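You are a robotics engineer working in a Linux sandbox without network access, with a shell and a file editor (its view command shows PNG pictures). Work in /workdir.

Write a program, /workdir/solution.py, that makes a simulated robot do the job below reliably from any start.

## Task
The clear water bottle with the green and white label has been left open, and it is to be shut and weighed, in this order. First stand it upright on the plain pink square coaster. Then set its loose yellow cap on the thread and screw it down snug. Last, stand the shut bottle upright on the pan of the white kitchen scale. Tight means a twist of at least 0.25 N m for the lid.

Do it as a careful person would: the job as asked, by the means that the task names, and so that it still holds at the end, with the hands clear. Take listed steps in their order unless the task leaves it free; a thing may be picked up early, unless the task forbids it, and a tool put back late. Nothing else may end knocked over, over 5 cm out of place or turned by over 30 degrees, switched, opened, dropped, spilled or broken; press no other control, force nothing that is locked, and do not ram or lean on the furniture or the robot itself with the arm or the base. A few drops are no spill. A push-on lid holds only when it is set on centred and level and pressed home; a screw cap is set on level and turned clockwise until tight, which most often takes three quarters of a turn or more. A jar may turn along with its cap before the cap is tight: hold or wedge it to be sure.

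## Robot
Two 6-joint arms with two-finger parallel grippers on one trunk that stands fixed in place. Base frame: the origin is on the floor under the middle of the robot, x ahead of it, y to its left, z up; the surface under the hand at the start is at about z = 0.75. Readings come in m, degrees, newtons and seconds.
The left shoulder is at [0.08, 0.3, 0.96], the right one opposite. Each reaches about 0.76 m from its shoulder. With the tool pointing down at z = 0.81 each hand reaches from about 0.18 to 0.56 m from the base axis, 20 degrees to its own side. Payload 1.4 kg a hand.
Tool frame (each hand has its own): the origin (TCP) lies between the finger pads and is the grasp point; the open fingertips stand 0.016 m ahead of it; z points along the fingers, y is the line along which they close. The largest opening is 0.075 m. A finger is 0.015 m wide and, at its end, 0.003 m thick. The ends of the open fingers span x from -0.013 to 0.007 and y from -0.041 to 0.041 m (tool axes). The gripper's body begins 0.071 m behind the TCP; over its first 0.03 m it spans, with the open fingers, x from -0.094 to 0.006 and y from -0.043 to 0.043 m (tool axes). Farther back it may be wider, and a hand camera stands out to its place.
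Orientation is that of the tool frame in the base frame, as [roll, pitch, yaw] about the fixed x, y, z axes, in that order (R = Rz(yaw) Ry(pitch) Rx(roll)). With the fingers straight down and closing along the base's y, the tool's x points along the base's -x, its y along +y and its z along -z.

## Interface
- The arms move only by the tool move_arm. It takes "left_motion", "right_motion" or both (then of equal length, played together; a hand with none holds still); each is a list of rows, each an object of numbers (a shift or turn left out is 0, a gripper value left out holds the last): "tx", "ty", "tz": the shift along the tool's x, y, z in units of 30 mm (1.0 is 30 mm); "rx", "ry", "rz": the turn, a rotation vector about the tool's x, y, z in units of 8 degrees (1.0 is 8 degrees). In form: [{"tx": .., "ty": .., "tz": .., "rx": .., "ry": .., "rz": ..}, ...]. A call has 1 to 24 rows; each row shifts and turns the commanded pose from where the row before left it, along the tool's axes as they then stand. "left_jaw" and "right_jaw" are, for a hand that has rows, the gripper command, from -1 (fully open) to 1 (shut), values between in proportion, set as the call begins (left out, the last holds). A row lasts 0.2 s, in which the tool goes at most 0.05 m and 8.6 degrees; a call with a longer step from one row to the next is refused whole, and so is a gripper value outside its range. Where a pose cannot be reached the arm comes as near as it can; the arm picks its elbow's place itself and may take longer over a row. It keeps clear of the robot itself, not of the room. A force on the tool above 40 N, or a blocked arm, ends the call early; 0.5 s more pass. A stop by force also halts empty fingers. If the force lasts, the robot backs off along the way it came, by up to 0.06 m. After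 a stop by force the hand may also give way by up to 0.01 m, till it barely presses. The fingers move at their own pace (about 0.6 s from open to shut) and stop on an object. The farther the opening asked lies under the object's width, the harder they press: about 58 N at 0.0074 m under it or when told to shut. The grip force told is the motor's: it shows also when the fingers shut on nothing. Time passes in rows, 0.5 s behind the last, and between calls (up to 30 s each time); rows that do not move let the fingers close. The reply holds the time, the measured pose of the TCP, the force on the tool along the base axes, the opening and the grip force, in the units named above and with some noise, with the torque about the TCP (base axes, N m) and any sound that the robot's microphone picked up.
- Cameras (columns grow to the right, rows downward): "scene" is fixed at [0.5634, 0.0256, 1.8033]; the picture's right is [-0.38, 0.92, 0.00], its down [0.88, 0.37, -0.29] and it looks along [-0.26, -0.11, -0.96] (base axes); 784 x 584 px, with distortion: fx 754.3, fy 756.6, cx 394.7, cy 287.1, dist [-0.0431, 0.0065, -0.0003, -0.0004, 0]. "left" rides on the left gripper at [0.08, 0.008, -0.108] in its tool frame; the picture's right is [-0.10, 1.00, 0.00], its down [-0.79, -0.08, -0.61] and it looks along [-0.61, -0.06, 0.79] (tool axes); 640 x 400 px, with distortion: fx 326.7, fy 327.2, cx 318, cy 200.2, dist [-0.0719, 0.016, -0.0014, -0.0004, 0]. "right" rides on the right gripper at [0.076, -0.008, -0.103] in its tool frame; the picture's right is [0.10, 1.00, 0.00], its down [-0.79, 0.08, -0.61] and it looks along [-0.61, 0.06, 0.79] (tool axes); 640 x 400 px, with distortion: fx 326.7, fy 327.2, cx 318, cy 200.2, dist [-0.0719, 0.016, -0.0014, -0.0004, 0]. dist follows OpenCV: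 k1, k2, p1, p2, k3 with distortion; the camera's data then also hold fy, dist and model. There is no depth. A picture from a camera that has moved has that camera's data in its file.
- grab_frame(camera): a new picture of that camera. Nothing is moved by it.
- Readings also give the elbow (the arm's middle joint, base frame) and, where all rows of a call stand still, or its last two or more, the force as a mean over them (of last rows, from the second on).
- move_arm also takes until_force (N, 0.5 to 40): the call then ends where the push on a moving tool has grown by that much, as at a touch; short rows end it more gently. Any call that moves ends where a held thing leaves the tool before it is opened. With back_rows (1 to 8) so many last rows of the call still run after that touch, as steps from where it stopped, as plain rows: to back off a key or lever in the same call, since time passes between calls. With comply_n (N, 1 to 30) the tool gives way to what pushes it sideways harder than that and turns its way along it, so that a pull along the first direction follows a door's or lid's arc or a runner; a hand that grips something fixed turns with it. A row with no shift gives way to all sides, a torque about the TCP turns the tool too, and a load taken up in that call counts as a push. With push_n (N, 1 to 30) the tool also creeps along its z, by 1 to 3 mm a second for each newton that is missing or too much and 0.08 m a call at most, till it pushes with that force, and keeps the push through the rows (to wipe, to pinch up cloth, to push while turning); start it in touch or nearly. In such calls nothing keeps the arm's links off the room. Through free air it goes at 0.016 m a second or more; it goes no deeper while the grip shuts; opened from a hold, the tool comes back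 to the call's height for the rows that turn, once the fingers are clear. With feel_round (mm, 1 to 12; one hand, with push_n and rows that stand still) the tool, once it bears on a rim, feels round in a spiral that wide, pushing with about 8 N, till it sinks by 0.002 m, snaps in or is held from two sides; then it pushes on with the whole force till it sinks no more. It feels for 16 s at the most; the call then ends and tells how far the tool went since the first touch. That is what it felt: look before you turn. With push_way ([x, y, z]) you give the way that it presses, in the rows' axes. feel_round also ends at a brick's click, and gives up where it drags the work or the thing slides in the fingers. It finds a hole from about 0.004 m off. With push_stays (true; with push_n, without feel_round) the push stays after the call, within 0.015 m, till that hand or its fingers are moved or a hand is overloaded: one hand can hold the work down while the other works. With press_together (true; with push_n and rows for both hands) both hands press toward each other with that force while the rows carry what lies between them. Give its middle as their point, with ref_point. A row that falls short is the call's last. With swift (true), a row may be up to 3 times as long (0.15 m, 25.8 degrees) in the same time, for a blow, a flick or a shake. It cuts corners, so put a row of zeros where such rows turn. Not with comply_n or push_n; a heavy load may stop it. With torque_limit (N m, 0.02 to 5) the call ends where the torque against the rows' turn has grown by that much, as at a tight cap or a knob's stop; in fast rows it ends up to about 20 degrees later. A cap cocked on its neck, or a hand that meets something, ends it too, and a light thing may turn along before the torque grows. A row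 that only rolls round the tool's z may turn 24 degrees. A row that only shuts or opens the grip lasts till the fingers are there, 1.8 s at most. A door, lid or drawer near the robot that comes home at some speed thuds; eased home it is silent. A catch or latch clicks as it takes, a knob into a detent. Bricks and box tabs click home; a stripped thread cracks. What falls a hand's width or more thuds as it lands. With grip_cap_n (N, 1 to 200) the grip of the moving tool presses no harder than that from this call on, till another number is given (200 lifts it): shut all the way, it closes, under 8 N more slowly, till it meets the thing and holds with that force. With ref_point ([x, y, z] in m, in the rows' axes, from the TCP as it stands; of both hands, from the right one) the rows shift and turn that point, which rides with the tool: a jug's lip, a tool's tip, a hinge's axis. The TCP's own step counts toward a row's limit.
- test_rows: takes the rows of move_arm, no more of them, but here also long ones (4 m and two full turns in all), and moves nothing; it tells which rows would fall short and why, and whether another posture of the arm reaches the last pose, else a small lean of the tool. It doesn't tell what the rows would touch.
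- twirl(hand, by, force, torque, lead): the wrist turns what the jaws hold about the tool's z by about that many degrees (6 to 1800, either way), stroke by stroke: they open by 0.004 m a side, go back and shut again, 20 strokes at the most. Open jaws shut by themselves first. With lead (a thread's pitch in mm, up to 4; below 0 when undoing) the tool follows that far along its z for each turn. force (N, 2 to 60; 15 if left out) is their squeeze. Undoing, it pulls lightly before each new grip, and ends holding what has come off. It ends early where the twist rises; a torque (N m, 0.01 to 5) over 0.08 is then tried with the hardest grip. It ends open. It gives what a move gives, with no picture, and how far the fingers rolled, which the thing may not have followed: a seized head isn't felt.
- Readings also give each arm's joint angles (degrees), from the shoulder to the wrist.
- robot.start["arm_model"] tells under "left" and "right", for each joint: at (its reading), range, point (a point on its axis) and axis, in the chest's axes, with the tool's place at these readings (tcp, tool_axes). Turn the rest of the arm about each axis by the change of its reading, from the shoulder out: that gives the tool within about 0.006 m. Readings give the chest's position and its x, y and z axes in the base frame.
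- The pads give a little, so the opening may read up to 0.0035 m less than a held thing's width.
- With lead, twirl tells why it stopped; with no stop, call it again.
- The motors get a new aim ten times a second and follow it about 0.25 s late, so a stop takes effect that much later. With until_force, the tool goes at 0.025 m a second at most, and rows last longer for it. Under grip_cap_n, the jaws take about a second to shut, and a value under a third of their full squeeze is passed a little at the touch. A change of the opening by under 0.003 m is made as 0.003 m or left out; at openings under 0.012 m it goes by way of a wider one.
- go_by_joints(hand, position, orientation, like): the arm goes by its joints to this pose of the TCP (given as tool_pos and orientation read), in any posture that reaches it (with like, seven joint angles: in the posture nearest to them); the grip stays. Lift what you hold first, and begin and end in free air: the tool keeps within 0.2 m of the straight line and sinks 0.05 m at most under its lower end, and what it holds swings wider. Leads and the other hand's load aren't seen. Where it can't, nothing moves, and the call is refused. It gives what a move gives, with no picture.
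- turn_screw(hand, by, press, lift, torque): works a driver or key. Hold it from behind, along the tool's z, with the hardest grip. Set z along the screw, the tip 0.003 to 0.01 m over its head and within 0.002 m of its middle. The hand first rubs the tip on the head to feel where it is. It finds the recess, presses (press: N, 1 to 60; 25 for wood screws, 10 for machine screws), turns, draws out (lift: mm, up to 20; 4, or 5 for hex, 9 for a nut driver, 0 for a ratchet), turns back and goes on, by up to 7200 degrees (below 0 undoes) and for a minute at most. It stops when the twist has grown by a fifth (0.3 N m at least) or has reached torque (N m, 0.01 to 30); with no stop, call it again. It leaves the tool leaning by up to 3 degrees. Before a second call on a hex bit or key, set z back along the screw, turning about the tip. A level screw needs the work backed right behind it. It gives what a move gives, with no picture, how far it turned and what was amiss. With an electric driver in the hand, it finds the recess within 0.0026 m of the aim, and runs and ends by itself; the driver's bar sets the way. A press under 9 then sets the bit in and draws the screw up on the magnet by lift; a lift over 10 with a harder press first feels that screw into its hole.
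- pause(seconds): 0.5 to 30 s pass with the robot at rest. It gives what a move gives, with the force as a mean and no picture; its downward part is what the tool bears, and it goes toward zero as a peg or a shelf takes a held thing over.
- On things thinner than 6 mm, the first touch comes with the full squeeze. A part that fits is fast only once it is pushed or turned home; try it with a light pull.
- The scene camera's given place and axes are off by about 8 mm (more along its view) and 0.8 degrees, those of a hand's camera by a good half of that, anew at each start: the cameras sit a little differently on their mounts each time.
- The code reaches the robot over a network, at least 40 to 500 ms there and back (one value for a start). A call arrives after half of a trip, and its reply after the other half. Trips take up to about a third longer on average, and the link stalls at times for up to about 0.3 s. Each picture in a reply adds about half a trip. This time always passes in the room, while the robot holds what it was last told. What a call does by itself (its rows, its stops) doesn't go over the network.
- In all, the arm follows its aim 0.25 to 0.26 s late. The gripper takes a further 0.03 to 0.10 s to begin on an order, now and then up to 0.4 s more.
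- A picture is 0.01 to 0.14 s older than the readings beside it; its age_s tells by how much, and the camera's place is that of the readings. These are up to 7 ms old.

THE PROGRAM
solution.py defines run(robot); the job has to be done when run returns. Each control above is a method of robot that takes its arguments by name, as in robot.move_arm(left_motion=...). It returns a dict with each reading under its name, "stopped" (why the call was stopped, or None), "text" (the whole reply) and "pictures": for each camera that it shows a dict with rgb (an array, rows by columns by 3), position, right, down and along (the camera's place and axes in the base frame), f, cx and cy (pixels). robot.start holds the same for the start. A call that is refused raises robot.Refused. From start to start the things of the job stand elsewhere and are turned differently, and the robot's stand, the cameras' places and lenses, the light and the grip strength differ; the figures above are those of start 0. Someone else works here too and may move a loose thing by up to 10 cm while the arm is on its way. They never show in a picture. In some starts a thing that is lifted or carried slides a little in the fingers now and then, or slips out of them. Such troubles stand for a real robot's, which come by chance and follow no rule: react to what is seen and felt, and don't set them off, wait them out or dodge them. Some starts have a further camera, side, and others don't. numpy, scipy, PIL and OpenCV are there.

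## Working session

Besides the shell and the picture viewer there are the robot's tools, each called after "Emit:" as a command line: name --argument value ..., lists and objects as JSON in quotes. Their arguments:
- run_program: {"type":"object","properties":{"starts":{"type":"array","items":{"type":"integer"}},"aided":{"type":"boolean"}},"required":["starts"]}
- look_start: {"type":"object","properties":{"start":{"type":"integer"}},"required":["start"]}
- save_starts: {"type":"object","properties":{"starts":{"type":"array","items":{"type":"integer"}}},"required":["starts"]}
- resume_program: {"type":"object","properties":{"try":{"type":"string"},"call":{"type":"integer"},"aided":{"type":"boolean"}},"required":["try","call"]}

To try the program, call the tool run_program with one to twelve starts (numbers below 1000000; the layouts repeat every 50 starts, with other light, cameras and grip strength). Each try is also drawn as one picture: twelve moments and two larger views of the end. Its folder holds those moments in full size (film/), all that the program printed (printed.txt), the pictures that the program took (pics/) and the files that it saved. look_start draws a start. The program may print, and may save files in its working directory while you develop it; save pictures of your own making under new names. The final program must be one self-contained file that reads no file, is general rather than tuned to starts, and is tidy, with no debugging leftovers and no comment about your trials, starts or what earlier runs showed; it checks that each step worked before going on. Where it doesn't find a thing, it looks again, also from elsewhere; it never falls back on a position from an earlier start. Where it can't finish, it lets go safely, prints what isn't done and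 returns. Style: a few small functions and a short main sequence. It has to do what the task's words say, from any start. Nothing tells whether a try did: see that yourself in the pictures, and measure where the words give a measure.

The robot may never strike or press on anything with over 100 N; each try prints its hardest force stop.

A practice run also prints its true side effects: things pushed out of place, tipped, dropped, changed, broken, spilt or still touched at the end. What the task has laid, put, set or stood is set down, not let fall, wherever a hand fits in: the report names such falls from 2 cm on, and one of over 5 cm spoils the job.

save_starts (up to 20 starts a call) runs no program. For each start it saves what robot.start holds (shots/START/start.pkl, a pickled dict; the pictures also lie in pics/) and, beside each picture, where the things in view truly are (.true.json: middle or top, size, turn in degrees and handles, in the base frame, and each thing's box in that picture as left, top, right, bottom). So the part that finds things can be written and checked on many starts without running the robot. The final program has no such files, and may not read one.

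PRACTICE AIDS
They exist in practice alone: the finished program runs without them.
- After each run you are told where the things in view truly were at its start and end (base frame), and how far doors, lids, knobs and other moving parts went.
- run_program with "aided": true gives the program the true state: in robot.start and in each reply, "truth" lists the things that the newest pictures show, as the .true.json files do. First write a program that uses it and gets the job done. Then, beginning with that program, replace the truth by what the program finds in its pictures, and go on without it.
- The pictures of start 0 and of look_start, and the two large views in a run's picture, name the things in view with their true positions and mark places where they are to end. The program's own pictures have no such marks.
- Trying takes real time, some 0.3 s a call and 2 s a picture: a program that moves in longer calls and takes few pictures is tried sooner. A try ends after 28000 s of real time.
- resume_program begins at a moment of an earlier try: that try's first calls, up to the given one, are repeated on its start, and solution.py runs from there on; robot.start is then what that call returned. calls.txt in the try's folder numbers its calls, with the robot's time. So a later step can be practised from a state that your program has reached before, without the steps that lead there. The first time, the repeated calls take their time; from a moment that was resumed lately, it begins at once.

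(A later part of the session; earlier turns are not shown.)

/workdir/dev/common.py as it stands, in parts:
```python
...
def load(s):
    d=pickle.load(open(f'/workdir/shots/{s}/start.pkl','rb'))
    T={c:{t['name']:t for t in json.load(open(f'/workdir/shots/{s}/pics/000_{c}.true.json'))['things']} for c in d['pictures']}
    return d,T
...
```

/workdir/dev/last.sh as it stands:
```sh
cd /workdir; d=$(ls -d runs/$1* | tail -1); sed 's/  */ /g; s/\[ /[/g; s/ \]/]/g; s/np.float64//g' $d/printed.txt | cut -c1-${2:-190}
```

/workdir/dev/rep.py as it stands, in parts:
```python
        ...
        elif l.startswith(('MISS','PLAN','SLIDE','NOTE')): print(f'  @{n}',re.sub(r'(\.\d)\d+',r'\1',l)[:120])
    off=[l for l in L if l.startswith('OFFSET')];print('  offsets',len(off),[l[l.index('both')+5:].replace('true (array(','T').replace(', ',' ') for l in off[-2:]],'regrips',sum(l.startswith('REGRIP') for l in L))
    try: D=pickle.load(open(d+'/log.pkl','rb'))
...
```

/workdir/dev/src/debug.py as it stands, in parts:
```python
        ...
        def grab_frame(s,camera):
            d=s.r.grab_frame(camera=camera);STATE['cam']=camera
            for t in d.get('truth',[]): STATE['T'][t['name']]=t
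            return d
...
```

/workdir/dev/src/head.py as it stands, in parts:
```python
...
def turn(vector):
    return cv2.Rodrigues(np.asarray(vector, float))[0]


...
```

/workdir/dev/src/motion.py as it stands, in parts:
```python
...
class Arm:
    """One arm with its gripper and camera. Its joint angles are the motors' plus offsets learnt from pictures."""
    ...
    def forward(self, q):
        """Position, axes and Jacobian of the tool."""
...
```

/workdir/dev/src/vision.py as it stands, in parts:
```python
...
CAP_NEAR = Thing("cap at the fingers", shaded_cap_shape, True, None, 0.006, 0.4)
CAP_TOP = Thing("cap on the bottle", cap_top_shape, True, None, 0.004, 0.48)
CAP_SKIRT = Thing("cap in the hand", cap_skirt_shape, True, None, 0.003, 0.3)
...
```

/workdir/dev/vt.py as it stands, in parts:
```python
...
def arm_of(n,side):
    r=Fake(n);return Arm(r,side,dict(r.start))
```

Emit:
run_program --starts '[4,37,9,2,18,25]' --aided true

```text
start 4: the program ran to its end; ended at 259 s after 145 calls; force stops 0; side effects: none; picture: runs/027_start4/film.png
truly, at the start (base frame, m): water bottle middle [0.568, -0.056, 0.856], turned 12.0 degrees; pink pulp coaster middle [0.571, 0.052, 0.751], turned -170.0 degrees; kitchen scale pan top [0.498, -0.265, 0.768], turned -90.0 degrees; kitchen scale tare button middle [0.394, -0.32, 0.769], slid to -0.0 (shut 0.0, open 0.002); kitchen scale middle [0.48, -0.265, 0.759], turned -90.0 degrees; lid middle [0.48, 0.205, 0.756], turned -90.0 degrees; pink cards in an open sleeve middle [0.42, -0.45, 0.751], turned -90.0 degrees; sponge middle [0.65, 0.215, 0.766]; rough cream art board middle [0.655, 0.36, 0.751], turned -88.0 degrees; blue wave gift box lid middle [0.64, -0.49, 0.779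], turned -88.0 degrees; blue wave gift box middle [0.64, -0.49, 0.77], turned -88.0 degrees; blank art board middle [0.66, 0.51, 0.751], turned -92.0 degrees
truly, at the end (base frame, m): water bottle middle [0.571, 0.052, 0.858], turned 20.0 degrees; pink pulp coaster middle [0.571, 0.052, 0.751], turned -170.0 degrees; kitchen scale pan top [0.498, -0.265, 0.768], turned -90.0 degrees; pink cards in an open sleeve middle [0.42, -0.45, 0.751], turned -90.0 degrees; kitchen scale tare button middle [0.394, -0.32, 0.769], slid to -0.0 (shut 0.0, open 0.002); kitchen scale middle [0.48, -0.265, 0.759], turned -90.0 degrees
truly, parts that move: kitchen scale tare button slides from 0 (shut) to 2 (open) mm: -0 at the start, -0 to -0 on the way, -0 at the end
rr[ 2.3  1.2 -1.6] tilt 1
NOTE slip [-7.2  0.8 -2.7] 30.4
Trouble: the cap sits badly in the fingers
     l t243 lag [-1.2 -0.2  0.2] [-0.  -0.1  0.1] gap 75.0 tz -0.03 [('wat', 0.858, 0, 20.0), ('lid', 0.756, 0, -90.0)]
     r t252 lag [-0.7 -3.  -3.1] [ 0.3  0.3 -0.1] gap 75.0 tz 0.05 [('wat', 0.858, 0, 20.0), ('lid', 0.756, 0, -90.0)]
Not done: screw the cap on, stand the bottle on the scale
                                                                                                                                                                                                                                                                                                                                                                                                                                                                                                                                                                                                                                                                                                                                                                                                                                                                                                                                                                                                                                                                                                                                                                                                                                                                            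                                                                                                                                                                                                                                                                                                                                                                                                                                                                                                                                                                                                                                                                                                                                                                                                                                                                                                        .

start 37: the program ran to its end; ended at 349 s after 242 calls; force stops 0; side effects: none; picture: runs/027_start37/film.png
truly, at the start (base frame, m): water bottle middle [0.457, 0.095, 0.856], turned -154.0 degrees; pink pulp coaster middle [0.332, 0.196, 0.751], turned 30.0 degrees; kitchen scale pan top [0.448, -0.075, 0.768], turned -90.0 degrees; lid middle [0.43, 0.395, 0.756], turned -90.0 degrees; pink cards in an open sleeve middle [0.37, -0.45, 0.751], turned -90.0 degrees; kitchen scale tare button middle [0.344, -0.13, 0.769], slid to -0.0 (shut 0.0, open 0.002); sponge middle [0.6, 0.215, 0.766]; rough cream art board middle [0.605, 0.36, 0.751], turned -88.0 degrees; kitchen scale middle [0.43, -0.075, 0.759], turned -90.0 degrees; blue wave gift box lid middle [0.59, -0.49, 0.779], turned -88.0 degrees; blue wave gift box middle [0.59, -0.49, 0.77], turned -88.0 degrees; blank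 art board middle [0.61, 0.51, 0.751], turned -92.0 degrees; rinsing bowl middle [0.78, 0.23, 0.784], turned -90.0 degrees; dish of rice paste middle [0.78, 0.39, 0.761], turned -90.0 degrees; blank art board middle [0.61, 0.66, 0.751], turned -87.0 degrees
truly, at the end (base frame, m): water bottle middle [0.444, -0.072, 0.874], turned -156.0 degrees; pink pulp coaster middle [0.332, 0.196, 0.751], turned 31.0 degrees; pink cards in an open sleeve middle [0.37, -0.45, 0.751], turned -90.0 degrees; blue wave gift box lid middle [0.59, -0.49, 0.779], turned -88.0 degrees; blue wave gift box middle [0.59, -0.49, 0.77], turned -88.0 degrees
truly, parts that move: kitchen scale tare button slides from 0 (shut) to 2 (open) mm: -0 at the start, -0 to -0 on the way, -0 at the end; middle bench drawer slides from 0 (shut) to 360 (open) mm: 0 at the start, 0 to 0 on the way, 0 at the end
1  0.1] gap 60.0 tz -0.04 [('wat', 0.879, 1, -157.0), ('lid', 0.983, 1, -17.0)]
     r t339 lag [-0.8  0.1 -0.4] [0.1 0.1 0.3] gap 74.9 tz 0.01 [('wat', 0.874, 0, -156.0), ('lid', 0.978, 0, -17.0)]
104 sc follow scale 0.71 d[-0.  0.  0.] lean[0. 0.] err[ 0.1 12.2  0. ] tilt None
105 sc bottle_from_above cap 0.65 d[-3.4  0.9 -0. ] lean[0. 0.] err[ 0.7 10.1 -2. ] tilt 0
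MISS [ 3.4 -0.9] [ 4. -3.]
                                                                                                                                                                                                                                                                                                                                                                                                                                                                                                                                                                                                                                                                                                                                                                                                                                                                                                                                                                                                                                                                                                                                                                                                                                                                                                                                                                                                                                                                                                                                                                                                                                                                                                                                                                                                                                                                                                                                                                                                                                                                                                                                                                                    .

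start 9: the program ran to its end; ended at 322 s after 220 calls; force stops 0; side effects: none; picture: runs/027_start9/film.png
truly, at the start (base frame, m): water bottle middle [0.681, -0.01, 0.856], turned -15.0 degrees; pink pulp coaster middle [0.39, 0.173, 0.751], turned 71.0 degrees; kitchen scale pan top [0.498, -0.259, 0.768], turned -90.0 degrees; kitchen scale tare button middle [0.394, -0.314, 0.769], slid to -0.0 (shut 0.0, open 0.002); kitchen scale middle [0.48, -0.259, 0.759], turned -90.0 degrees; lid middle [0.48, 0.211, 0.756], turned -90.0 degrees; pink cards in an open sleeve middle [0.42, -0.45, 0.751], turned -90.0 degrees; sponge middle [0.65, 0.215, 0.766]; rough cream art board middle [0.655, 0.36, 0.751], turned -88.0 degrees; blue wave gift box lid middle [0.64, -0.49, 0.779], turned -88.0 degrees; blue wave gift box middle [0.64, -0.49, 0.77], turned -88.0 degrees; blank art board middle [0.66, 0.51, 0.751], turned -92.0 degrees
truly, at the end (base frame, m): water bottle middle [0.495, -0.247, 0.874], turned -27.0 degrees; pink pulp coaster middle [0.39, 0.173, 0.751], turned 71.0 degrees; kitchen scale pan top [0.498, -0.259, 0.768], turned -90.0 degrees; pink cards in an open sleeve middle [0.42, -0.45, 0.751], turned -90.0 degrees; lid middle [0.495, -0.247, 0.978], turned 36.0 degrees; kitchen scale tare button middle [0.394, -0.314, 0.769], slid to -0.0 (shut 0.0, open 0.002); kitchen scale middle [0.48, -0.259, 0.759], turned -90.0 degrees
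truly, parts that move: kitchen scale tare button slides from 0 (shut) to 2 (open) mm: -0 at the start, -0 to -0 on the way, -0 at the end; sealer arm turns from -28 (shut) to 0 (open) degrees: -28 at the start, -28 to -28 on the way, -28 at the end; middle bench drawer slides from 0 (shut) to 360 (open) mm: 0 at the start, 0 to 0 on the way, 0 at the end; sealer timer dial turns from -60 (shut) to 60 (open) degrees: -60 at the start, -60 to -60 on the way, -60 at the end
 gap 60.6 tz 0.03 [('wat', 0.878, 1, -27.0), ('lid', 0.981, 1, 36.0)]
     r t312 lag [-1.2  1.2 -0.1] [-0.3 -0.2  0.3] gap 75.0 tz -0.01 [('wat', 0.874, 0, -27.0), ('lid', 0.978, 0, 36.0)]
101 sc follow scale 0.67 d[0.3 1.  0. ] lean[0. 0.] err[-10.6   8.6   0. ] tilt None
102 sc bottle_from_above cap 0.64 d[-2.9  9.9 -0. ] lean[0. 0.] err[-10.8   5.5  -2. ] tilt 0
MISS [ 2.9 -9.9] [  3. -12.]
                                                                                                                                                                                                                                                                                                                                                                                                                                                                                                                                                                                                                                                                                                                                                                                                                                                                                                                                                                                                                                                                                                                                                                                                                                                                                                                                                                                                                                                                                                                                                                                     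                                                                                                                                                                                                                                                                                                                                                                                                                                                                                                                                                                                               .

start 2: the program ran to its end; ended at 358 s after 196 calls; force stops 0; side effects: none; picture: runs/027_start2/film.png
truly, at the start (base frame, m): water bottle middle [0.651, -0.064, 0.856], turned 46.0 degrees; pink pulp coaster middle [0.439, 0.159, 0.751], turned -25.0 degrees; kitchen scale pan top [0.548, -0.304, 0.768], turned -90.0 degrees; kitchen scale tare button middle [0.444, -0.359, 0.769], slid to -0.0 (shut 0.0, open 0.002); kitchen scale middle [0.53, -0.304, 0.759], turned -90.0 degrees; lid middle [0.53, 0.166, 0.756], turned -90.0 degrees; pink cards in an open sleeve middle [0.47, -0.5, 0.751], turned -90.0 degrees; right bench drawer middle [0.578, -0.314, 0.63], slid to 0.0 (shut 0.0, open 0.36); middle bench drawer middle [0.578, 0.301, 0.63], slid to 0.0 (shut 0.0, open 0.36); rough cream art board middle [0.705, 0.31, 0.751], turned -88.0 degrees; sponge middle [0.7, 0.165, 0.766]; blank art board middle [0.71, 0.46, 0.751], turned -92.0 degrees; blue wave gift box lid middle [0.69, -0.54, 0.779], turned -88.0 degrees; blue wave gift box middle [0.69, -0.54, 0.77], turned -88.0 degrees
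truly, at the end (base frame, m): water bottle middle [0.55, -0.302, 0.874], turned 17.0 degrees; pink pulp coaster middle [0.439, 0.159, 0.751], turned -25.0 degrees; kitchen scale pan top [0.548, -0.304, 0.768], turned -90.0 degrees; pink cards in an open sleeve middle [0.47, -0.5, 0.751], turned -90.0 degrees; kitchen scale tare button middle [0.444, -0.359, 0.769], slid to -0.0 (shut 0.0, open 0.002); lid middle [0.55, -0.302, 0.978], turned 17.0 degrees; kitchen scale middle [0.53, -0.304, 0.759], turned -90.0 degrees
truly, parts that move: kitchen scale tare button slides from 0 (shut) to 2 (open) mm: -0 at the start, -0 to -0 on the way, -0 at the end; right bench drawer slides from 0 (shut) to 360 (open) mm: 0 at the start, 0 to 0 on the way, 0 at the end; middle bench drawer slides from 0 (shut) to 360 (open) mm: 0 at the start, 0 to 0 on the way, 0 at the end; sealer arm turns from -28 (shut) to 0 (open) degrees: -28 at the start, -28 to -28 on the way, -28 at the end
1  0. ] gap 60.3 tz 0.02 [('wat', 0.875, 0, 17.0), ('lid', 0.978, 0, 17.0)]
     r t346 lag [-0.7 -0.5 -1.5] [-0.2  0.3  0. ] gap 75.0 tz -0.04 [('wat', 0.874, 0, 17.0), ('lid', 0.978, 0, 17.0)]
 89 sc follow scale 0.72 d[-0.1  0.   0. ] lean[0. 0.] err[13.3  0.8  0. ] tilt None
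 90 sc bottle_from_above cap 0.67 d[-1.5  1.7 -0. ] lean[0. 0.] err[ 9.8  0.6 -2. ] tilt 0
MISS [ 1.5 -1.7] [-2. -2.]
                                                                                                                                                                                                                                                                                                                                                                                                                                                                                                                                                                                                                                                                                                                                                                                                                                                                                                                                                                                                                                                                                                                                                                                                                                                                                                                                                                                                                                                                                                                                                                                                                                                                                                                                                                                                                                                                                                                                                                                                                                                                                                                                                                                    .

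start 18: the program ran to its end; ended at 228 s after 151 calls; force stops 0; side effects: none; picture: runs/027_start18/film.png
truly, at the start (base frame, m): water bottle middle [0.622, 0.018, 0.856], turned 146.0 degrees; pink pulp coaster middle [0.414, 0.111, 0.751], turned -174.0 degrees; kitchen scale pan top [0.448, -0.265, 0.768], turned -90.0 degrees; kitchen scale tare button middle [0.344, -0.32, 0.769], slid to -0.0 (shut 0.0, open 0.002); kitchen scale middle [0.43, -0.265, 0.759], turned -90.0 degrees; lid middle [0.43, 0.205, 0.756], turned -90.0 degrees; rough cream art board middle [0.605, 0.26, 0.751], turned -88.0 degrees; blank art board middle [0.61, 0.41, 0.751], turned -92.0 degrees; pink cards in an open sleeve middle [0.37, -0.55, 0.751], turned -90.0 degrees; sponge middle [0.6, 0.115, 0.766]; blue wave gift box lid middle [0.59, -0.59, 0.779], turned -88.0 degrees; blank art board middle [0.61, 0.56, 0.751], turned -87.0 degrees; blue wave gift box middle [0.59, -0.59, 0.77], turned -88.0 degrees; dish of rice paste middle [0.78, 0.29, 0.761], turned -90.0 degrees; rinsing bowl middle [0.78, 0.13, 0.784], turned -90.0 degrees; wave paper offcut middle [0.59, 0.675, 0.75], turned -6.0 degrees
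truly, at the end (base frame, m): water bottle middle [0.41, 0.111, 0.858], turned 164.0 degrees; pink pulp coaster middle [0.414, 0.111, 0.751], turned -174.0 degrees; kitchen scale pan top [0.448, -0.265, 0.768], turned -90.0 degrees; pink cards in an open sleeve middle [0.37, -0.55, 0.751], turned -90.0 degrees; kitchen scale tare button middle [0.344, -0.32, 0.769], slid to -0.0 (shut 0.0, open 0.002); kitchen scale middle [0.43, -0.265, 0.759], turned -90.0 degrees; blue wave gift box lid middle [0.59, -0.59, 0.779], turned -88.0 degrees; lid middle [0.42, 0.209, 0.756], turned -90.0 degrees; blue wave gift box middle [0.59, -0.59, 0.77], turned -88.0 degrees
truly, parts that move: kitchen scale tare button slides from 0 (shut) to 2 (open) mm: -0 at the start, -0 to -0 on the way, -0 at the end; middle bench drawer slides from 0 (shut) to 360 (open) mm: 0 at the start, 0 to 0 on the way, 0 at the end
] err[4.  5.  2.4] tilt 1
NOTE slip [-7.1  0.6 -2. ] 30.4
Trouble: the cap sits badly in the fingers
     l t214 lag [-0.7  0.5 -0.1] [-0.2 -0.1 -0.1] gap 74.9 tz 0.0 [('wat', 0.858, 0, 164.0), ('lid', 0.756, 0, -90.0)]
     r t221 lag [-0.3 -0.5 -2.1] [-0.4  0.   0. ] gap 74.9 tz 0.02 [('wat', 0.858, 0, 164.0), ('lid', 0.756, 0, -90.0)]
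Not done: screw the cap on, stand the bottle on the scale
                                                                                                                                                                                                                                                                                                                                                                                                                                                                                                                                                                                                                                                                                                                                                                                                                                                                                                                                                                                                                                                                                                                                                                                                                                                                                                                                                                                                                                                                                                                                                                                                                                                                                                                                                                                                                                                                                                                                                                                                                                                                                                                                                                                    .

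start 25: the program ran to its end; ended at 344 s after 259 calls; force stops 0; side effects: none; picture: runs/027_start25/film.png
truly, at the start (base frame, m): water bottle middle [0.589, -0.084, 0.856], turned 62.0 degrees; pink pulp coaster middle [0.546, 0.12, 0.751], turned -135.0 degrees; kitchen scale pan top [0.592, -0.25, 0.768], turned -90.0 degrees; kitchen scale tare button middle [0.488, -0.305, 0.769], slid to -0.0 (shut 0.0, open 0.002); kitchen scale middle [0.574, -0.25, 0.759], turned -90.0 degrees; lid middle [0.574, 0.22, 0.756], turned -90.0 degrees; pink cards in an open sleeve middle [0.47, -0.5, 0.751], turned -90.0 degrees; right bench drawer middle [0.578, -0.314, 0.63], slid to 0.0 (shut 0.0, open 0.36); middle bench drawer middle [0.578, 0.301, 0.63], slid to 0.0 (shut 0.0, open 0.36); rough cream art board middle [0.705, 0.31, 0.751], turned -88.0 degrees; sponge middle [0.7, 0.165, 0.766]; blank art board middle [0.71, 0.46, 0.751], turned -92.0 degrees; blue wave gift box lid middle [0.69, -0.54, 0.779], turned -88.0 degrees; blue wave gift box middle [0.69, -0.54, 0.77], turned -88.0 degrees
truly, at the end (base frame, m): water bottle middle [0.588, -0.246, 0.874], turned 46.0 degrees; pink pulp coaster middle [0.546, 0.12, 0.751], turned -135.0 degrees; kitchen scale pan top [0.592, -0.25, 0.768], turned -90.0 degrees; pink cards in an open sleeve middle [0.47, -0.5, 0.751], turned -90.0 degrees; kitchen scale tare button middle [0.488, -0.305, 0.769], slid to -0.0 (shut 0.0, open 0.002); lid middle [0.588, -0.246, 0.978], turned -34.0 degrees
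truly, parts that move: kitchen scale tare button slides from 0 (shut) to 2 (open) mm: -0 at the start, -0 to -0 on the way, -0 at the end; right bench drawer slides from 0 (shut) to 360 (open) mm: 0 at the start, 0 to 0 on the way, 0 at the end; middle bench drawer slides from 0 (shut) to 360 (open) mm: 0 at the start, 0 to 0 on the way, 0 at the end; sealer arm turns from -28 (shut) to 0 (open) degrees: -28 at the start, -28 to -28 on the way, -28 at the end; sealer timer dial turns from -60 (shut) to 60 (open) degrees: -60 at the start, -60 to -60 on the way, -60 at the end
.6  0.2] gap 60.5 tz 0.0 [('wat', 0.877, 0, 46.0), ('lid', 0.98, 0, -34.0)]
     r t334 lag [-0.3  1.8  0.3] [ 0.1 -0.2  0.7] gap 75.0 tz 0.01 [('wat', 0.874, 0, 46.0), ('lid', 0.978, 0, -34.0)]
155 sc follow scale 0.68 d[-0.7 -1.6  0. ] lean[0. 0.] err[11.9  2.7  0. ] tilt None
156 sc bottle_from_above cap 0.70 d[-5.5  3.1 -0. ] lean[0. 0.] err[11.1  3.4 -2. ] tilt 0
MISS [ 5.5 -3.1] [ 4. -4.]
                                                                                                                                                                                                                                                                                                                                                                                                                                                                                                                                                                                                                                                                                                                                                                                                                                                                                                                                                                                                                                                                                                                                                                                                                                                                                                                                                                                                                                                                          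                                                                                                                                                                                                                                                                                                                                                                                                                                                                                                                                                                                                                                                                                                          .
```

```bash
cd /workdir/dev; python3 rep.py 027 | grep -v MISS | cut -c1-220; bash last.sh 027_start18 150 | grep -E 'pick_cap|cap_in_hand|gap 30|NOTE' | head -7
```

```text
== 027_start18
  @26 PLAN 48.9 -2.9 30 60
  @33 NOTE slip [-6.9 0. -2.5] 30.4
  @33 Trouble: the cap sits badly in the fingers
  @36 PLAN 48.9 -2.8 30 60
  @43 NOTE slip [-7.6 -0.1 -0.6] 30.4
  @43 Trouble: the cap sits badly in the fingers
  @46 PLAN 48.9 -2.8 30 60
  @53 NOTE slip [-7.1 0.6 -2.] 30.4
  @53 Trouble: the cap sits badly in the fingers
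  @53 Not done: screw the cap on, stand the bottle on the scale
  offsets 0 [] regrips 0
  tz 
  max tilt 1 lid 1 time 226.9
  low bottle:mouth=6 face_b:bottl=39 follow:coast=28
== 027_start2
  @26 PLAN 48.9 -3.5 30 60.0
  @33 NOTE slip [-2.9 0.7 -0.2] 30.8
  offsets 3 ['[0.2 -0. -25.7] T[0.9 1.1 -25.5]) 3 0)', '[-0.9 -0.1 -13.9] T[-0.9 -1.1 -13.5]) 1 1)'] regrips 7
  tz 8 10 5 8 7 8 16 10 8 8 11 9 10 8 10 6 9 8 8 10 9 8 6 10 11 35 42 52
  max tilt 1 lid 17 time 354.9
  low bottle:mouth=3 face_b:bottl=38 grasp_:label=42 follow:coast=28 bottle:cap=5 follow:scale=38
== 027_start25
  @23 PLAN 40.8 -10.6 30 40.0
  @30 NOTE slip [1.8 -0.4 1.1] 30.7
  offsets 14 ['[0.9 -0.3 -26.] T[1.  0.2 -26.5]) 1 0)', '[0.6 0.8 -13.9] T[0.  0.  -14.5]) 0 0)'] regrips 23
  tz 7 11 11 13 12 10 11 5 11 13 11 8 7 13 9 14 9 10 9 12 11 9 11 6 18 39 61
  max tilt 3 lid 5 time 342.9
  low bottle:mouth=6 follow:coast=29 bottle:cap=6 follow:scale=21
== 027_start37
  @10 Trouble: the right arm was stopped: stopped in row 6 (right hand): the held thing left the tool; the commanded pose is now the measured one
  @32 PLAN 61.9 11.5 30 60
  @39 NOTE slip [-5.2 -0.4 0.] 30.5
  @80 Trouble: the right arm was stopped: stopped in row 8 (right hand): the held thing left the tool; the commanded pose is now the measured one
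  offsets 4 ['[-0.2 -0.1 -26.4] T[0.  0.  -26.5]) 1 0)', '[0.2 0. -14.] T[-1.  0.2 -14.5]) 0 0)'] regrips 7
  tz 13 8 12 10 7 9 10 10 9 14 13 10 10 9 9 11 10 9 13 15 8 12 9 7 18 38 53
  max tilt 1 lid 4 time 347.6
  low bottle:mouth=3 face_b:bottl=38 bottle:cap=2 follow:scale=40
== 027_start4
  @21 PLAN 34.6 -15.7 45 50.0
  @28 NOTE slip [-12.2 0.1 -3.5] 30.4
  @28 Trouble: the cap sits badly in the fingers
  @31 PLAN 34.6 -15.8 45 50.0
  @38 NOTE slip [-7.5 0.6 -3.] 30.4
  @38 Trouble: the cap sits badly in the fingers
  @41 PLAN 34.6 -15.8 45 49.9
  @48 NOTE slip [-7.2 0.8 -2.7] 30.4
  @48 Trouble: the cap sits badly in the fingers
  @48 Not done: screw the cap on, stand the bottle on the scale
  offsets 0 [] regrips 0
  tz 
  max tilt 1 lid 1 time 257.7
  low bottle:mouth=13 face_b:bottl=37 follow:coast=22
== 027_start9
  @29 PLAN 56.4 4.5 30 60
  @36 NOTE slip [0.3 -0.1 -1.7] 30.5
  @71 Trouble: the right arm was stopped: stopped in row 7 (right hand): the held thing left the tool; the commanded pose is now the measured one
  offsets 3 ['[0.3 0.5 -26.7] T[0.1 1.  -26.5]) 3 0)', '[-0.1 0. -14.1] T[-1.  0.1 -13.5]) 1 1)'] regrips 6
  tz 15 7 6 17 16 15 11 12 13 13 11 9 10 15 9 8 9 12 11 17 -2 14 18 11 27 31 60
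  max tilt 2 lid 3 time 319.9
  low bottle:mouth=4 face_b:bottl=33 grasp_:label=42 follow:coast=34 shut_b:bottl=42 bottle:cap=10 follow:scale=38
 30 le pick_cap cap 0.70 d[0.6 7. 2.2] lean[2.2 -2.2] err[2.6 2.4 2.6] tilt 0
 31 le pick_cap cap at the fingers 0.69 d[-1.4 2.3 1.] lean[2.5 -2.] err[1.2 4.7 3.6] tilt 0
 32 le pick_cap cap at the fingers 0.66 d[2.5 -1.1 -1.9] lean[-0.3 0.8] err[3.7 3.6 1.7] tilt 0
 l t98 lag [3.9 -2. 1.9] [-0.5 -0.7 -0.2] gap 30.4 tz 0.0 [('wat', 0.858, 0, 164.0), ('lid', 0.757, 0, -90.0)]
 33 le cap_in_hand cap at the fingers 0.66 d[-7.4 2.1 -3.6] lean[0.4 1.5] err[2.4 4.9 1.7] tilt 1
NOTE slip [-6.9 0. -2.5] 30.4
 40 le pick_cap cap 0.69 d[0.8 7.6 3.] lean[2.5 -0.4] err[3. 3. 3.4] tilt 0
```

```bash
cd /workdir/dev; cat > pk.py <<'E'
import sys;sys.path.insert(0,'/workdir/dev')
from vt import *
np.set_printoptions(precision=1,suppress=True,linewidth=200)
for r in sys.argv[1:]:
    D=pickle.load(open(f'/workdir/runs/{r}/log.pkl','rb'));a=arm_of(int(r.split('start')[1]),'left');print(r)
    M=[m for m in D['moves'] if 'pick_cap' in m['fn']][:9];c=np.array(M[0]['T']['lid']['centre'])
    for m in M[2:]:
        p,R,_=a.forward(m['q']);h=np.arctan2(*R[:2,1]*[-1,1]);H=turn([0,0,-h]);rd=m['rd'];qm=np.radians(rd['left_joint angles'])[a.JOINTS]
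        print(' ',m['fn'][-2:],'aim',H@(p-c)*1e3,'read',H@(rd['left_tool_pos']-c)*1e3,'dq',np.degrees(qm-m['q']),'F',H@rd['left_wrist_force'],'lid',H@(m['T']['lid']['centre']-c)*1e3)
    print('  seen',[H@(e['pose'][:3]-c)*1e3 for e in D['log'] if e['fn'] in('pick_cap','cap_in_hand')][:4])
E
python3 pk.py 027_start18 027_start4 027_start25 | sed 's/  */ /g; s/array//g'
```

```text
027_start18
 ['pick_cap', 'grip'] aim [-36.9 -4. 110.4] read [-39.6 -9.1 105. ] dq [ 0.3 0.7 0.3 -0.1 -0.7 1.6] F [-1. 0.3 0.2] lid [0. 0. 0.]
 ['move', 'play'] aim [-2. 3. 41.] read [-8.6 -1.4 34.9] dq [-0. 0.6 0.4 0.5 -1.2 1.3] F [-3.1 -0.3 0.7] lid [0. 0. 0.]
 ['move', 'play'] aim [-4. 4.9 25. ] read [-8.9 0.3 20.5] dq [ 0. 0.5 0.1 0.5 -1. 1.5] F [ 1.3 -0.8 2.9] lid [0. 0. 0.]
 ['move', 'play'] aim [ 0. 4.7 16. ] read [-3.4 0.1 12.8] dq [ 0.1 0.3 0.3 0.2 -1.1 1.3] F [-2.6 -1. 0.4] lid [0. 0. 0.]
 ['pick_cap', 'grip'] aim [ 0. 4.7 16. ] read [ 0.7 -0.5 14.3] dq [ 0.1 0.4 -0. -0.4 -1.4 1.3] F [-1.2 0.3 1.8] lid [ 0.3 -1. 1. ]
 ['move', 'play'] aim [ 0. 4.7 31. ] read [-4.4 -0.2 26.9] dq [-0. 0.4 0.4 0.1 -1.5 1.3] F [-0.6 -0.8 -2.6] lid [-4.8 -1.3 13. ]
 ['move', 'play'] aim [-40.6 -4.9 294. ] read [-41.1 -9.9 290.6] dq [ 0.2 0.3 0.3 0. -0.8 1.8] F [-5.5 -0.7 -4. ] lid [-3.9 -1. 0. ]
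 seen [([1.9, 3. , 2.6]), ([-0. , 4.9, 3.6]), ([2.6, 4.5, 1.7]), ([-3.8, 4.1, 14.7])]
027_start4
 ['pick_cap', 'grip'] aim [-51.9 -10.3 110.4] read [-52.7 -14.8 104.7] dq [ 0.5 0.9 0.2 -0.4 -0. 1.6] F [0.1 0. 0.3] lid [0. 0. 0.]
 ['move', 'play'] aim [-9.3 0.7 38.8] read [-12. -2.7 35.2] dq [ 0.2 0.4 0. 0.3 -0.5 1. ] F [-0.5 -1. 2.5] lid [0. 0. 0.]
 ['move', 'play'] aim [-8. 2.9 19.5] read [-12. -0.8 15.1] dq [ 0.2 0.4 0.2 0.2 -0.3 1.2] F [ 0.2 -1.3 1.6] lid [0. 0. 0.]
 ['move', 'play'] aim [-1.6 3.9 14.1] read [-0. 0.9 12.8] dq [ 0.3 0.5 -0.6 0.3 -0.2 1.2] F [-4.6 -1. 3. ] lid [0. 0. 0.]
 ['pick_cap', 'grip'] aim [-1.6 3.9 14.1] read [ 3.3 1.1 14.5] dq [ 0.2 0.6 -0.6 -0.6 -0.4 1. ] F [-0.6 -0. 1.9] lid [1. 0.2 1. ]
 ['move', 'play'] aim [-1.6 3.9 29.1] read [-1.6 1.3 28. ] dq [ 0.1 0.2 -0.4 0.6 -0.4 1. ] F [ 0.1 -1.4 -3.1] lid [-4.1 -0. 14. ]
 ['move', 'play'] aim [-56.9 -8.9 294. ] read [-56.8 -11. 294. ] dq [-0. 0.2 -0.3 0.3 -0.4 1.1] F [-4.3 1. -3. ] lid [-5.6 1.7 0. ]
 seen [([-1. , 0.7, 1.6]), ([ 0.4, 2.9, -0.7]), ([ 3.9, 2.3, -1.4]), ([-4.4, 3.5, 13.5])]
027_start25
 ['pick_cap', 'grip'] aim [-29.5 7.5 110.4] read [-24.4 5.6 117.7] dq [ 0.3 -1. 0.7 -1.6 0.4 0.8] F [ 0.7 -1.1 1.6] lid [0. 0. 0.]
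 ['move', 'play'] aim [-5.1 -1.8 35.5] read [ 1.6 -1.5 43.9] dq [-0.2 -0.9 0.1 -1.3 -0.1 0.3] F [2.2 0.1 2. ] lid [0. 0. 0.]
 ['move', 'play'] aim [-11.1 -3.2 20.8] read [-3.9 -3.2 29.2] dq [-0.1 -0.7 -0. -1.2 -0.2 0.3] F [0.4 0.7 3. ] lid [0. 0. 0.]
 ['move', 'play'] aim [-11.7 -4.6 13.1] read [-4.8 -5.2 22.2] dq [-0. -0.9 -0. -1. -0.2 0.3] F [-1.7 1.7 1.5] lid [0. 0. 0.]
 ['pick_cap', 'grip'] aim [-11.7 -4.6 13.1] read [-5.7 -6.4 19.3] dq [ 0.2 -0.7 0.3 -1.3 0.3 0.7] F [-4.6 0.7 1.6] lid [ 0.3 -2. 1. ]
 ['move', 'play'] aim [-11.7 -4.6 28.1] read [-5.9 -5.6 33.4] dq [ 0.1 -0.4 -0.3 -0.8 0.3 0.7] F [-0.8 -0.4 -3.2] lid [-0.7 -2.1 13. ]
 seen [([-1.1, -1.8, -2.8]), ([-7.2, -3.2, -0.5]), ([-8.3, -3.7, -0.6]), ([-7.8, -5. , 12.4])]
```

```bash
cd /workdir/dev; bash last.sh 027_start25 170 | grep OFFSET | sed 's/true (array(/T/; s/, / /g; s/OFFSET left.*both//' | tr '\n' ';'; echo;  bash last.sh 027_start25 170 | grep -E 'take_hold|REGRIP|gap' | sed -n '/take_hold/,$p' | grep -vE 'gap (2|3)' | sed "s/cap on the bottle//; s/le take_hold//; s/d\[.*err/err/; s/ l t.*gap/gap/" | awk '/REGRIP/{print p,$0;next} /^gap/{if(n++%2==0)print;next}{p=$0}' | cut -c1-130 | head -31; bash last.sh 027_start37 170 | grep -B3 -A1 'held thing' | cut -c1-150
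```

```text
 [-2.3 4.6 -32.9] T[-2.9 4.5 -33.5]) 0 0); [-0.5 -0.4 -30.2] T[-1.  -0.2 -30.5]) 0 0); [-2.1 -0.1 -20.4] T[-2.  -0.4 -20.5]) 1 0); [-0. -0.2 -30.6] T[0.  0.  -30.5]) 0 0); [-1.5 0.7 -25.6] T[-1.2 0.8 -25.5]) 0 0); [-3.5 1. -20.8] T[-3.3 1.4 -20.5]) 0 0); [-0.7 0.4 -27.6] T[-1.2 0.8 -27.5]) 0 0); [-0.2 0.9 -28.1] T[-0.2 1.  -27.5]) 0 0); [1.6 -1.2 -27.8] T[2.2 -0.6 -27.5]) 0 0); [2.2 1.1 -24.1] T[1.8 1.4 -24.5]) 0 0); [0.5 0.9 -20.8] T[-1.4 1.8 -20.5]) 1 1); [1.9 0.8 -23.7] T[1.8 1.4 -23.5]) 1 0); [0.9 -0.3 -26.] T[1.  0.2 -26.5]) 1 0); [0.6 0.8 -13.9] T[0.  0.  -14.5]) 0 0);
105   0.74 err[-3. -2.1 -1.1] tilt 0 REGRIP [3.8 -1.1 1.4]
106   0.75 err[-4.4 -1.3 -1.4] tilt 0 REGRIP [-1.5 0.8 -0.1]
gap 50.5 tz 0.06 [('wat', 0.858, 0, 82.0), ('lid', 0.965, 0, -132.0)]
107   0.73 err[-4. -3.9 -1.1] tilt 0 REGRIP [-0.9 0.3 -2.8]
108   0.75 err[-3.5 -1.7 -2.2] tilt 0 REGRIP [0. 0.9 2.4]
109   0.75 err[-3.6 -1.7 -0.4] tilt 0 REGRIP [0. 0.5 0.2]
gap 49.5 tz 0.04 [('wat', 0.859, 1, 81.0), ('lid', 0.964, 1, -172.0)]
110   0.74 err[-3.4 -4.2 -0.7] tilt 1 REGRIP [0.1 -0.4 -3.8]
111   0.75 err[-2.7 -1.6 -1.9] tilt 1 REGRIP [1.3 1.1 5.9]
112   0.73 err[-3.3 -1.4 -1.1] tilt 1 REGRIP [-0.1 -0.3 -3.9]
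113   0.75 err[-2.7 -1.7 -1.7] tilt 1 REGRIP [1.1 1.3 1.7]
114   0.75 err[-2.6 -1.7 -1.4] tilt 1 REGRIP [-1.8 -0.1 -0.7]
gap 49.8 tz 0.01 [('wat', 0.859, 1, 81.0), ('lid', 0.964, 1, 148.0)]
115   0.74 err[-3.6 -4.3 -1.1] tilt 1 REGRIP [-0.6 -1.1 -1.4]
gap 49.5 tz 0.06 [('wat', 0.859, 1, 81.0), ('lid', 0.964, 1, 108.0)]
116   0.74 err[-2.9 -4.7 -1.8] tilt 1 REGRIP [-0.4 -0.7 -3.9]
117   0.75 err[-2.4 -2. -2.6] tilt 1 REGRIP [1. 1.6 4.1]
118   0.74 err[-3.2 -1.8 -1.6] tilt 1 REGRIP [-0.9 0.1 -2.3]
119   0.75 err[-2.4 -2.1 -1.4] tilt 1 REGRIP [1.1 1.5 2.6]
120   0.75 err[-2. -2. -1.1] tilt 1 REGRIP [-0.5 -0.7 -2.3]
121   0.75 err[-2.9 -2. -0.7] tilt 1 REGRIP [-0.7 0.7 -0.3]
gap 49.8 tz 0.04 [('wat', 0.859, 2, 81.0), ('lid', 0.963, 2, 68.0)]
122   0.74 err[-3.7 -3.6 -1.1] tilt 2 REGRIP [-0.4 -0.5 -2.8]
123   0.75 err[-2.6 -1.6 -1.8] tilt 2 REGRIP [1. 1. 5.9]
124   0.75 err[-2.7 -1.4 -1.1] tilt 2 REGRIP [-0.1 -0.5 -1.9]
125   0.75 err[-2.7 -1. -1.] tilt 2 REGRIP [-0.3 1.8 -1.9]
126   0.75 err[-2. -1.6 -1.9] tilt 2 REGRIP [1.4 -1. 0.1]
gap 49.5 tz 0.01 [('wat', 0.859, 2, 81.0), ('lid', 0.963, 2, 28.0)]
127   0.74 err[-4.3 -4.4 -1.9] tilt 2 REGRIP [-0.1 -1.9 0.8]
gap 75.0 tz 0.06 [('wat', 0.859, 3, 81.0), ('lid', 0.963, 3, 1.0)]
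 r t33 lag [0.4 -0.2 0.7] [0.1 0. 0.6] gap 60.0 tz -0.05 [('wat', 0.857, 0, -154.0), ('lid', 0.756, 0, -90.0)]
 10 ri label_in_hand label 0.63 d[1. 0.1 9.6] lean[-2.3 -0.6] err[-2.9 0.7 -0.6] tilt 0
 r t36 lag [-0.7 0.2 0.2] [0. -0. 0.1] gap 40.0 tz -0.05 [('wat', 0.857, 0, -154.0), ('lid', 0.756, 0, -90.0)]
Trouble: the right arm was stopped: stopped in row 6 (right hand): the held thing left the tool; the commanded pose is now the measured one
 l t37 lag [-0.3 1. -2.2] [-0.4 0. -0.1] gap 75.0 tz -0.03 [('wat', 0.857, 1, -154.0), ('lid', 0.756, 0, -90.0)]
--
 r t275 lag [0.2 0.6 -0.9] [-0. 0.1 0.2] gap 60.5 tz -0.04 [('wat', 0.858, 0, -138.0), ('lid', 0.962, 0, 1.0)]
 80 ri label_in_hand label 0.61 d[-0.4 -0.6 11.6] lean[-0.9 -1.5] err[-4.3 0.4 -0.5] tilt 0
 r t279 lag [-0.2 0.1 0.] [0. -0. 0.1] gap 28.3 tz 0.0 [('wat', 0.858, 0, -136.0), ('lid', 0.962, 0, 4.0)]
Trouble: the right arm was stopped: stopped in row 8 (right hand): the held thing left the tool; the commanded pose is now the measured one
 l t280 lag [0.6 -0.9 -1.9] [-0.2 0.2 0.1] gap 75.0 tz 0.0 [('wat', 0.858, 0, -136.0), ('lid', 0.962, 0, 4.0)]
```

```bash
cd /workdir/dev; cat > /tmp/a.py <<'E'
import sys;sys.path.insert(0,'/workdir/dev')
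from vt import *
np.set_printoptions(precision=1,suppress=True,linewidth=200)
for r in ('027_start37','027_start9'):
    M=pickle.load(open(f'/workdir/runs/{r}/log.pkl','rb'))['moves']
    for i,m in enumerate(M):
        if m['rd'].get('stopped'):
            for k in M[i-1:i+4]:
                if k['side']=='right': print(r,k['rd']['time_s'],k['fn'][-3:],np.array(k['rd']['right_tool_pos'])*1e3,k['rd']['right_finger_gap'],k['rd']['right_finger_force'],np.array(k['T']['water bottle']['centre'])*1e3)
for r in ('027_start25','025_start13','026_start37'):
    M=[m for m in pickle.load(open(f'/workdir/runs/{r}/log.pkl','rb'))['moves'] if m['side']=='left'];X=[];Y=[]
    for a,b in zip(M,M[1:]):
        if a['fn'][-2]=='nudge'==b['fn'][-2]:
            X.append(np.degrees(b['q']-a['q']));Y.append((np.array(b['rd']['left_joint angles'])-a['rd']['left_joint angles'])[Arm.JOINTS])
    X,Y=np.array(X),np.array(Y);np.set_printoptions(precision=2)
    print(r,len(X),'rms cmd',X.std(0),'gain',(X*Y).sum(0)/(X*X).sum(0),'resid',(Y-X).std(0),'Jz',M[-9]['J'][2]*17.45)
    if r=='027_start25': print(np.c_[X[:,1:4],Y[:,1:4]][:14])
E
python3 /tmp/a.py | sed 's/  */ /g'
```

```text
027_start37 32.9 ['stand_on', 'grasp_bottle', 'grip'] [457.2 99.1 869.1] 0.06 24.0 [457. 95. 857.]
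027_start37 35.8 ['carry', 'move', 'play'] [467.5 108.2 945.5] 0.04 0.3 [453. 98. 857.]
027_start37 40.1 ['let_go', 'back_off', 'grip'] [466.9 109.3 946.2] 0.075 0.0 [453. 98. 856.]
027_start37 275.4 ['stand_on', 'grasp_bottle', 'grip'] [328.4 209.7 872.8] 0.0605 25.4 [330. 202. 858.]
027_start37 279.3 ['carry', 'move', 'play'] [333.8 218.3 961.9] 0.0283 21.1 [329. 200. 858.]
027_start37 283.7 ['let_go', 'back_off', 'grip'] [333.9 218.3 962. ] 0.0748 0.1 [329. 200. 858.]
027_start9 243.5 ['stand_on', 'grasp_bottle', 'grip'] [391.3 185.4 861.4] 0.0597 25.9 [386. 177. 858.]
027_start9 246.3 ['carry', 'move', 'play'] [400.1 195.8 951.3] 0.0396 0.1 [386. 176. 858.]
027_start9 250.5 ['let_go', 'back_off', 'grip'] [400.2 195.7 951.5] 0.075 0.2 [386. 176. 858.]
027_start25 16 rms cmd [0.12 0.37 1.22 0.88 0.06 0.1 ] gain [1.89 0.78 0.99 0.94 2.42 1.19] resid [0.18 0.3 0.37 0.22 0.2 0.13] Jz [-0. -8.63 -5.5 -1.21 -0.4 -0. ]
[[ 0.22 0.26 -0.48 0.6 0.1 -0.5 ]
 [-0.63 1.16 -0.51 -0.4 0.6 -0.3 ]
 [-0.53 1.08 -0.54 -0.8 1.4 -0.6 ]
 [ 0. 0.14 -0.13 0. 0.5 -0.5 ]
 [ 0.58 -1.54 0.95 0.7 -1.8 1.1 ]
 [ 0.01 -0.57 0.55 0. -0.5 0.4 ]
 [ 0.58 -2.31 1.71 -0.3 -1.7 1.3 ]
 [-0.21 1.27 -1.05 0.2 0.9 -0.7 ]
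 [ 0.24 -0.79 0.52 0.4 -1.1 0.4 ]
 [ 0.3 -1.44 1.12 0.1 -1.6 1. ]
 [-0.38 1.14 -0.75 -0.3 1.6 -1. ]
 [ 0.31 -1.13 0.8 0.3 -1.6 1.1 ]
 [-0.16 0.81 -0.63 -0.1 0.7 -0.6 ]
 [ 0.49 -2.17 1.66 0.3 -2.2 1.7 ]]
025_start13 7 rms cmd [0.21 0.3 1.43 1.26 0.07 0.21] gain [1.13 0.48 1. 0.93 0.08 0.1 ] resid [0.08 0.29 0.24 0.19 0.18 0.19] Jz [-0. -7.57 -5.78 -1.38 -0.21 0. ]
026_start37 25 rms cmd [0.34 0.31 0.32 0.36 0.14 0.32] gain [1.3 1.5 1.25 1.34 1.14 1.27] resid [0.22 0.23 0.19 0.18 0.17 0.19] Jz [-0. -4.51 -5.58 -1.19 0.42 0. ]
```

```bash
cd /workdir; grep -n "" runs/027_start37/calls.txt | sed -n '22,36p' | cut -c1-110; cat > solution.py <<'E'
import numpy as np
from scipy.spatial.transform import Rotation
def run(robot):
    r=robot.start
    for k in range(7):
        R=Rotation.from_euler('xyz',r['right_orientation'],degrees=True).as_matrix()
        t=np.array([0,0,.002])@R/.03
        r=robot.move_arm(right_motion=[dict(tx=t[0],ty=t[1],tz=t[2])]*6)
        g=robot.grab_frame(camera='scene')
        b=[x for x in g['truth'] if x['name']=='water bottle'][0]
        print(k,r['right_tool_pos'],r['right_finger_gap'],r['right_wrist_force'][2],b['centre'],r['stopped'])
E
```

```text
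22:22 29.4 s move_arm
23:23 29.6 s grab_frame
24:24 32.9 s move_arm
25:25 33.0 s grab_frame
26:26 35.8 s move_arm
27:27 36.8 s move_arm
28:28 37.9 s move_arm
29:29 38.7 s go_by_joints
30:30 40.1 s move_arm
31:31 42.2 s move_arm
32:32 44.4 s move_arm
33:33 45.4 s move_arm
34:34 46.9 s move_arm
35:35 51.5 s move_arm
36:36 52.5 s go_by_joints
```

```bash
cd /workdir; cat solution.py | head -50; wc -l dev/src/*.py; cat dev/mk.sh dev/build.sh
```

```text
import numpy as np
from scipy.spatial.transform import Rotation
def run(robot):
    r=robot.start
    for k in range(7):
        R=Rotation.from_euler('xyz',r['right_orientation'],degrees=True).as_matrix()
        t=np.array([0,0,.002])@R/.03
        r=robot.move_arm(right_motion=[dict(tx=t[0],ty=t[1],tz=t[2])]*6)
        g=robot.grab_frame(camera='scene')
        b=[x for x in g['truth'] if x['name']=='water bottle'][0]
        print(k,r['right_tool_pos'],r['right_finger_gap'],r['right_wrist_force'][2],b['centre'],r['stopped'])
   54 dev/src/debug.py
   19 dev/src/draw.py
   25 dev/src/exp1.py
   15 dev/src/exp2.py
   29 dev/src/exp3.py
   42 dev/src/gather.py
   56 dev/src/head.py
  194 dev/src/motion.py
  391 dev/src/task.py
  196 dev/src/vision.py
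 1021 total
bash /workdir/dev/build.sh head.py vision.py motion.py task.py draw.py debug.py
cd /workdir/dev/src; cat "$@" > /workdir/solution.py; python3 -m py_compile /workdir/solution.py
```

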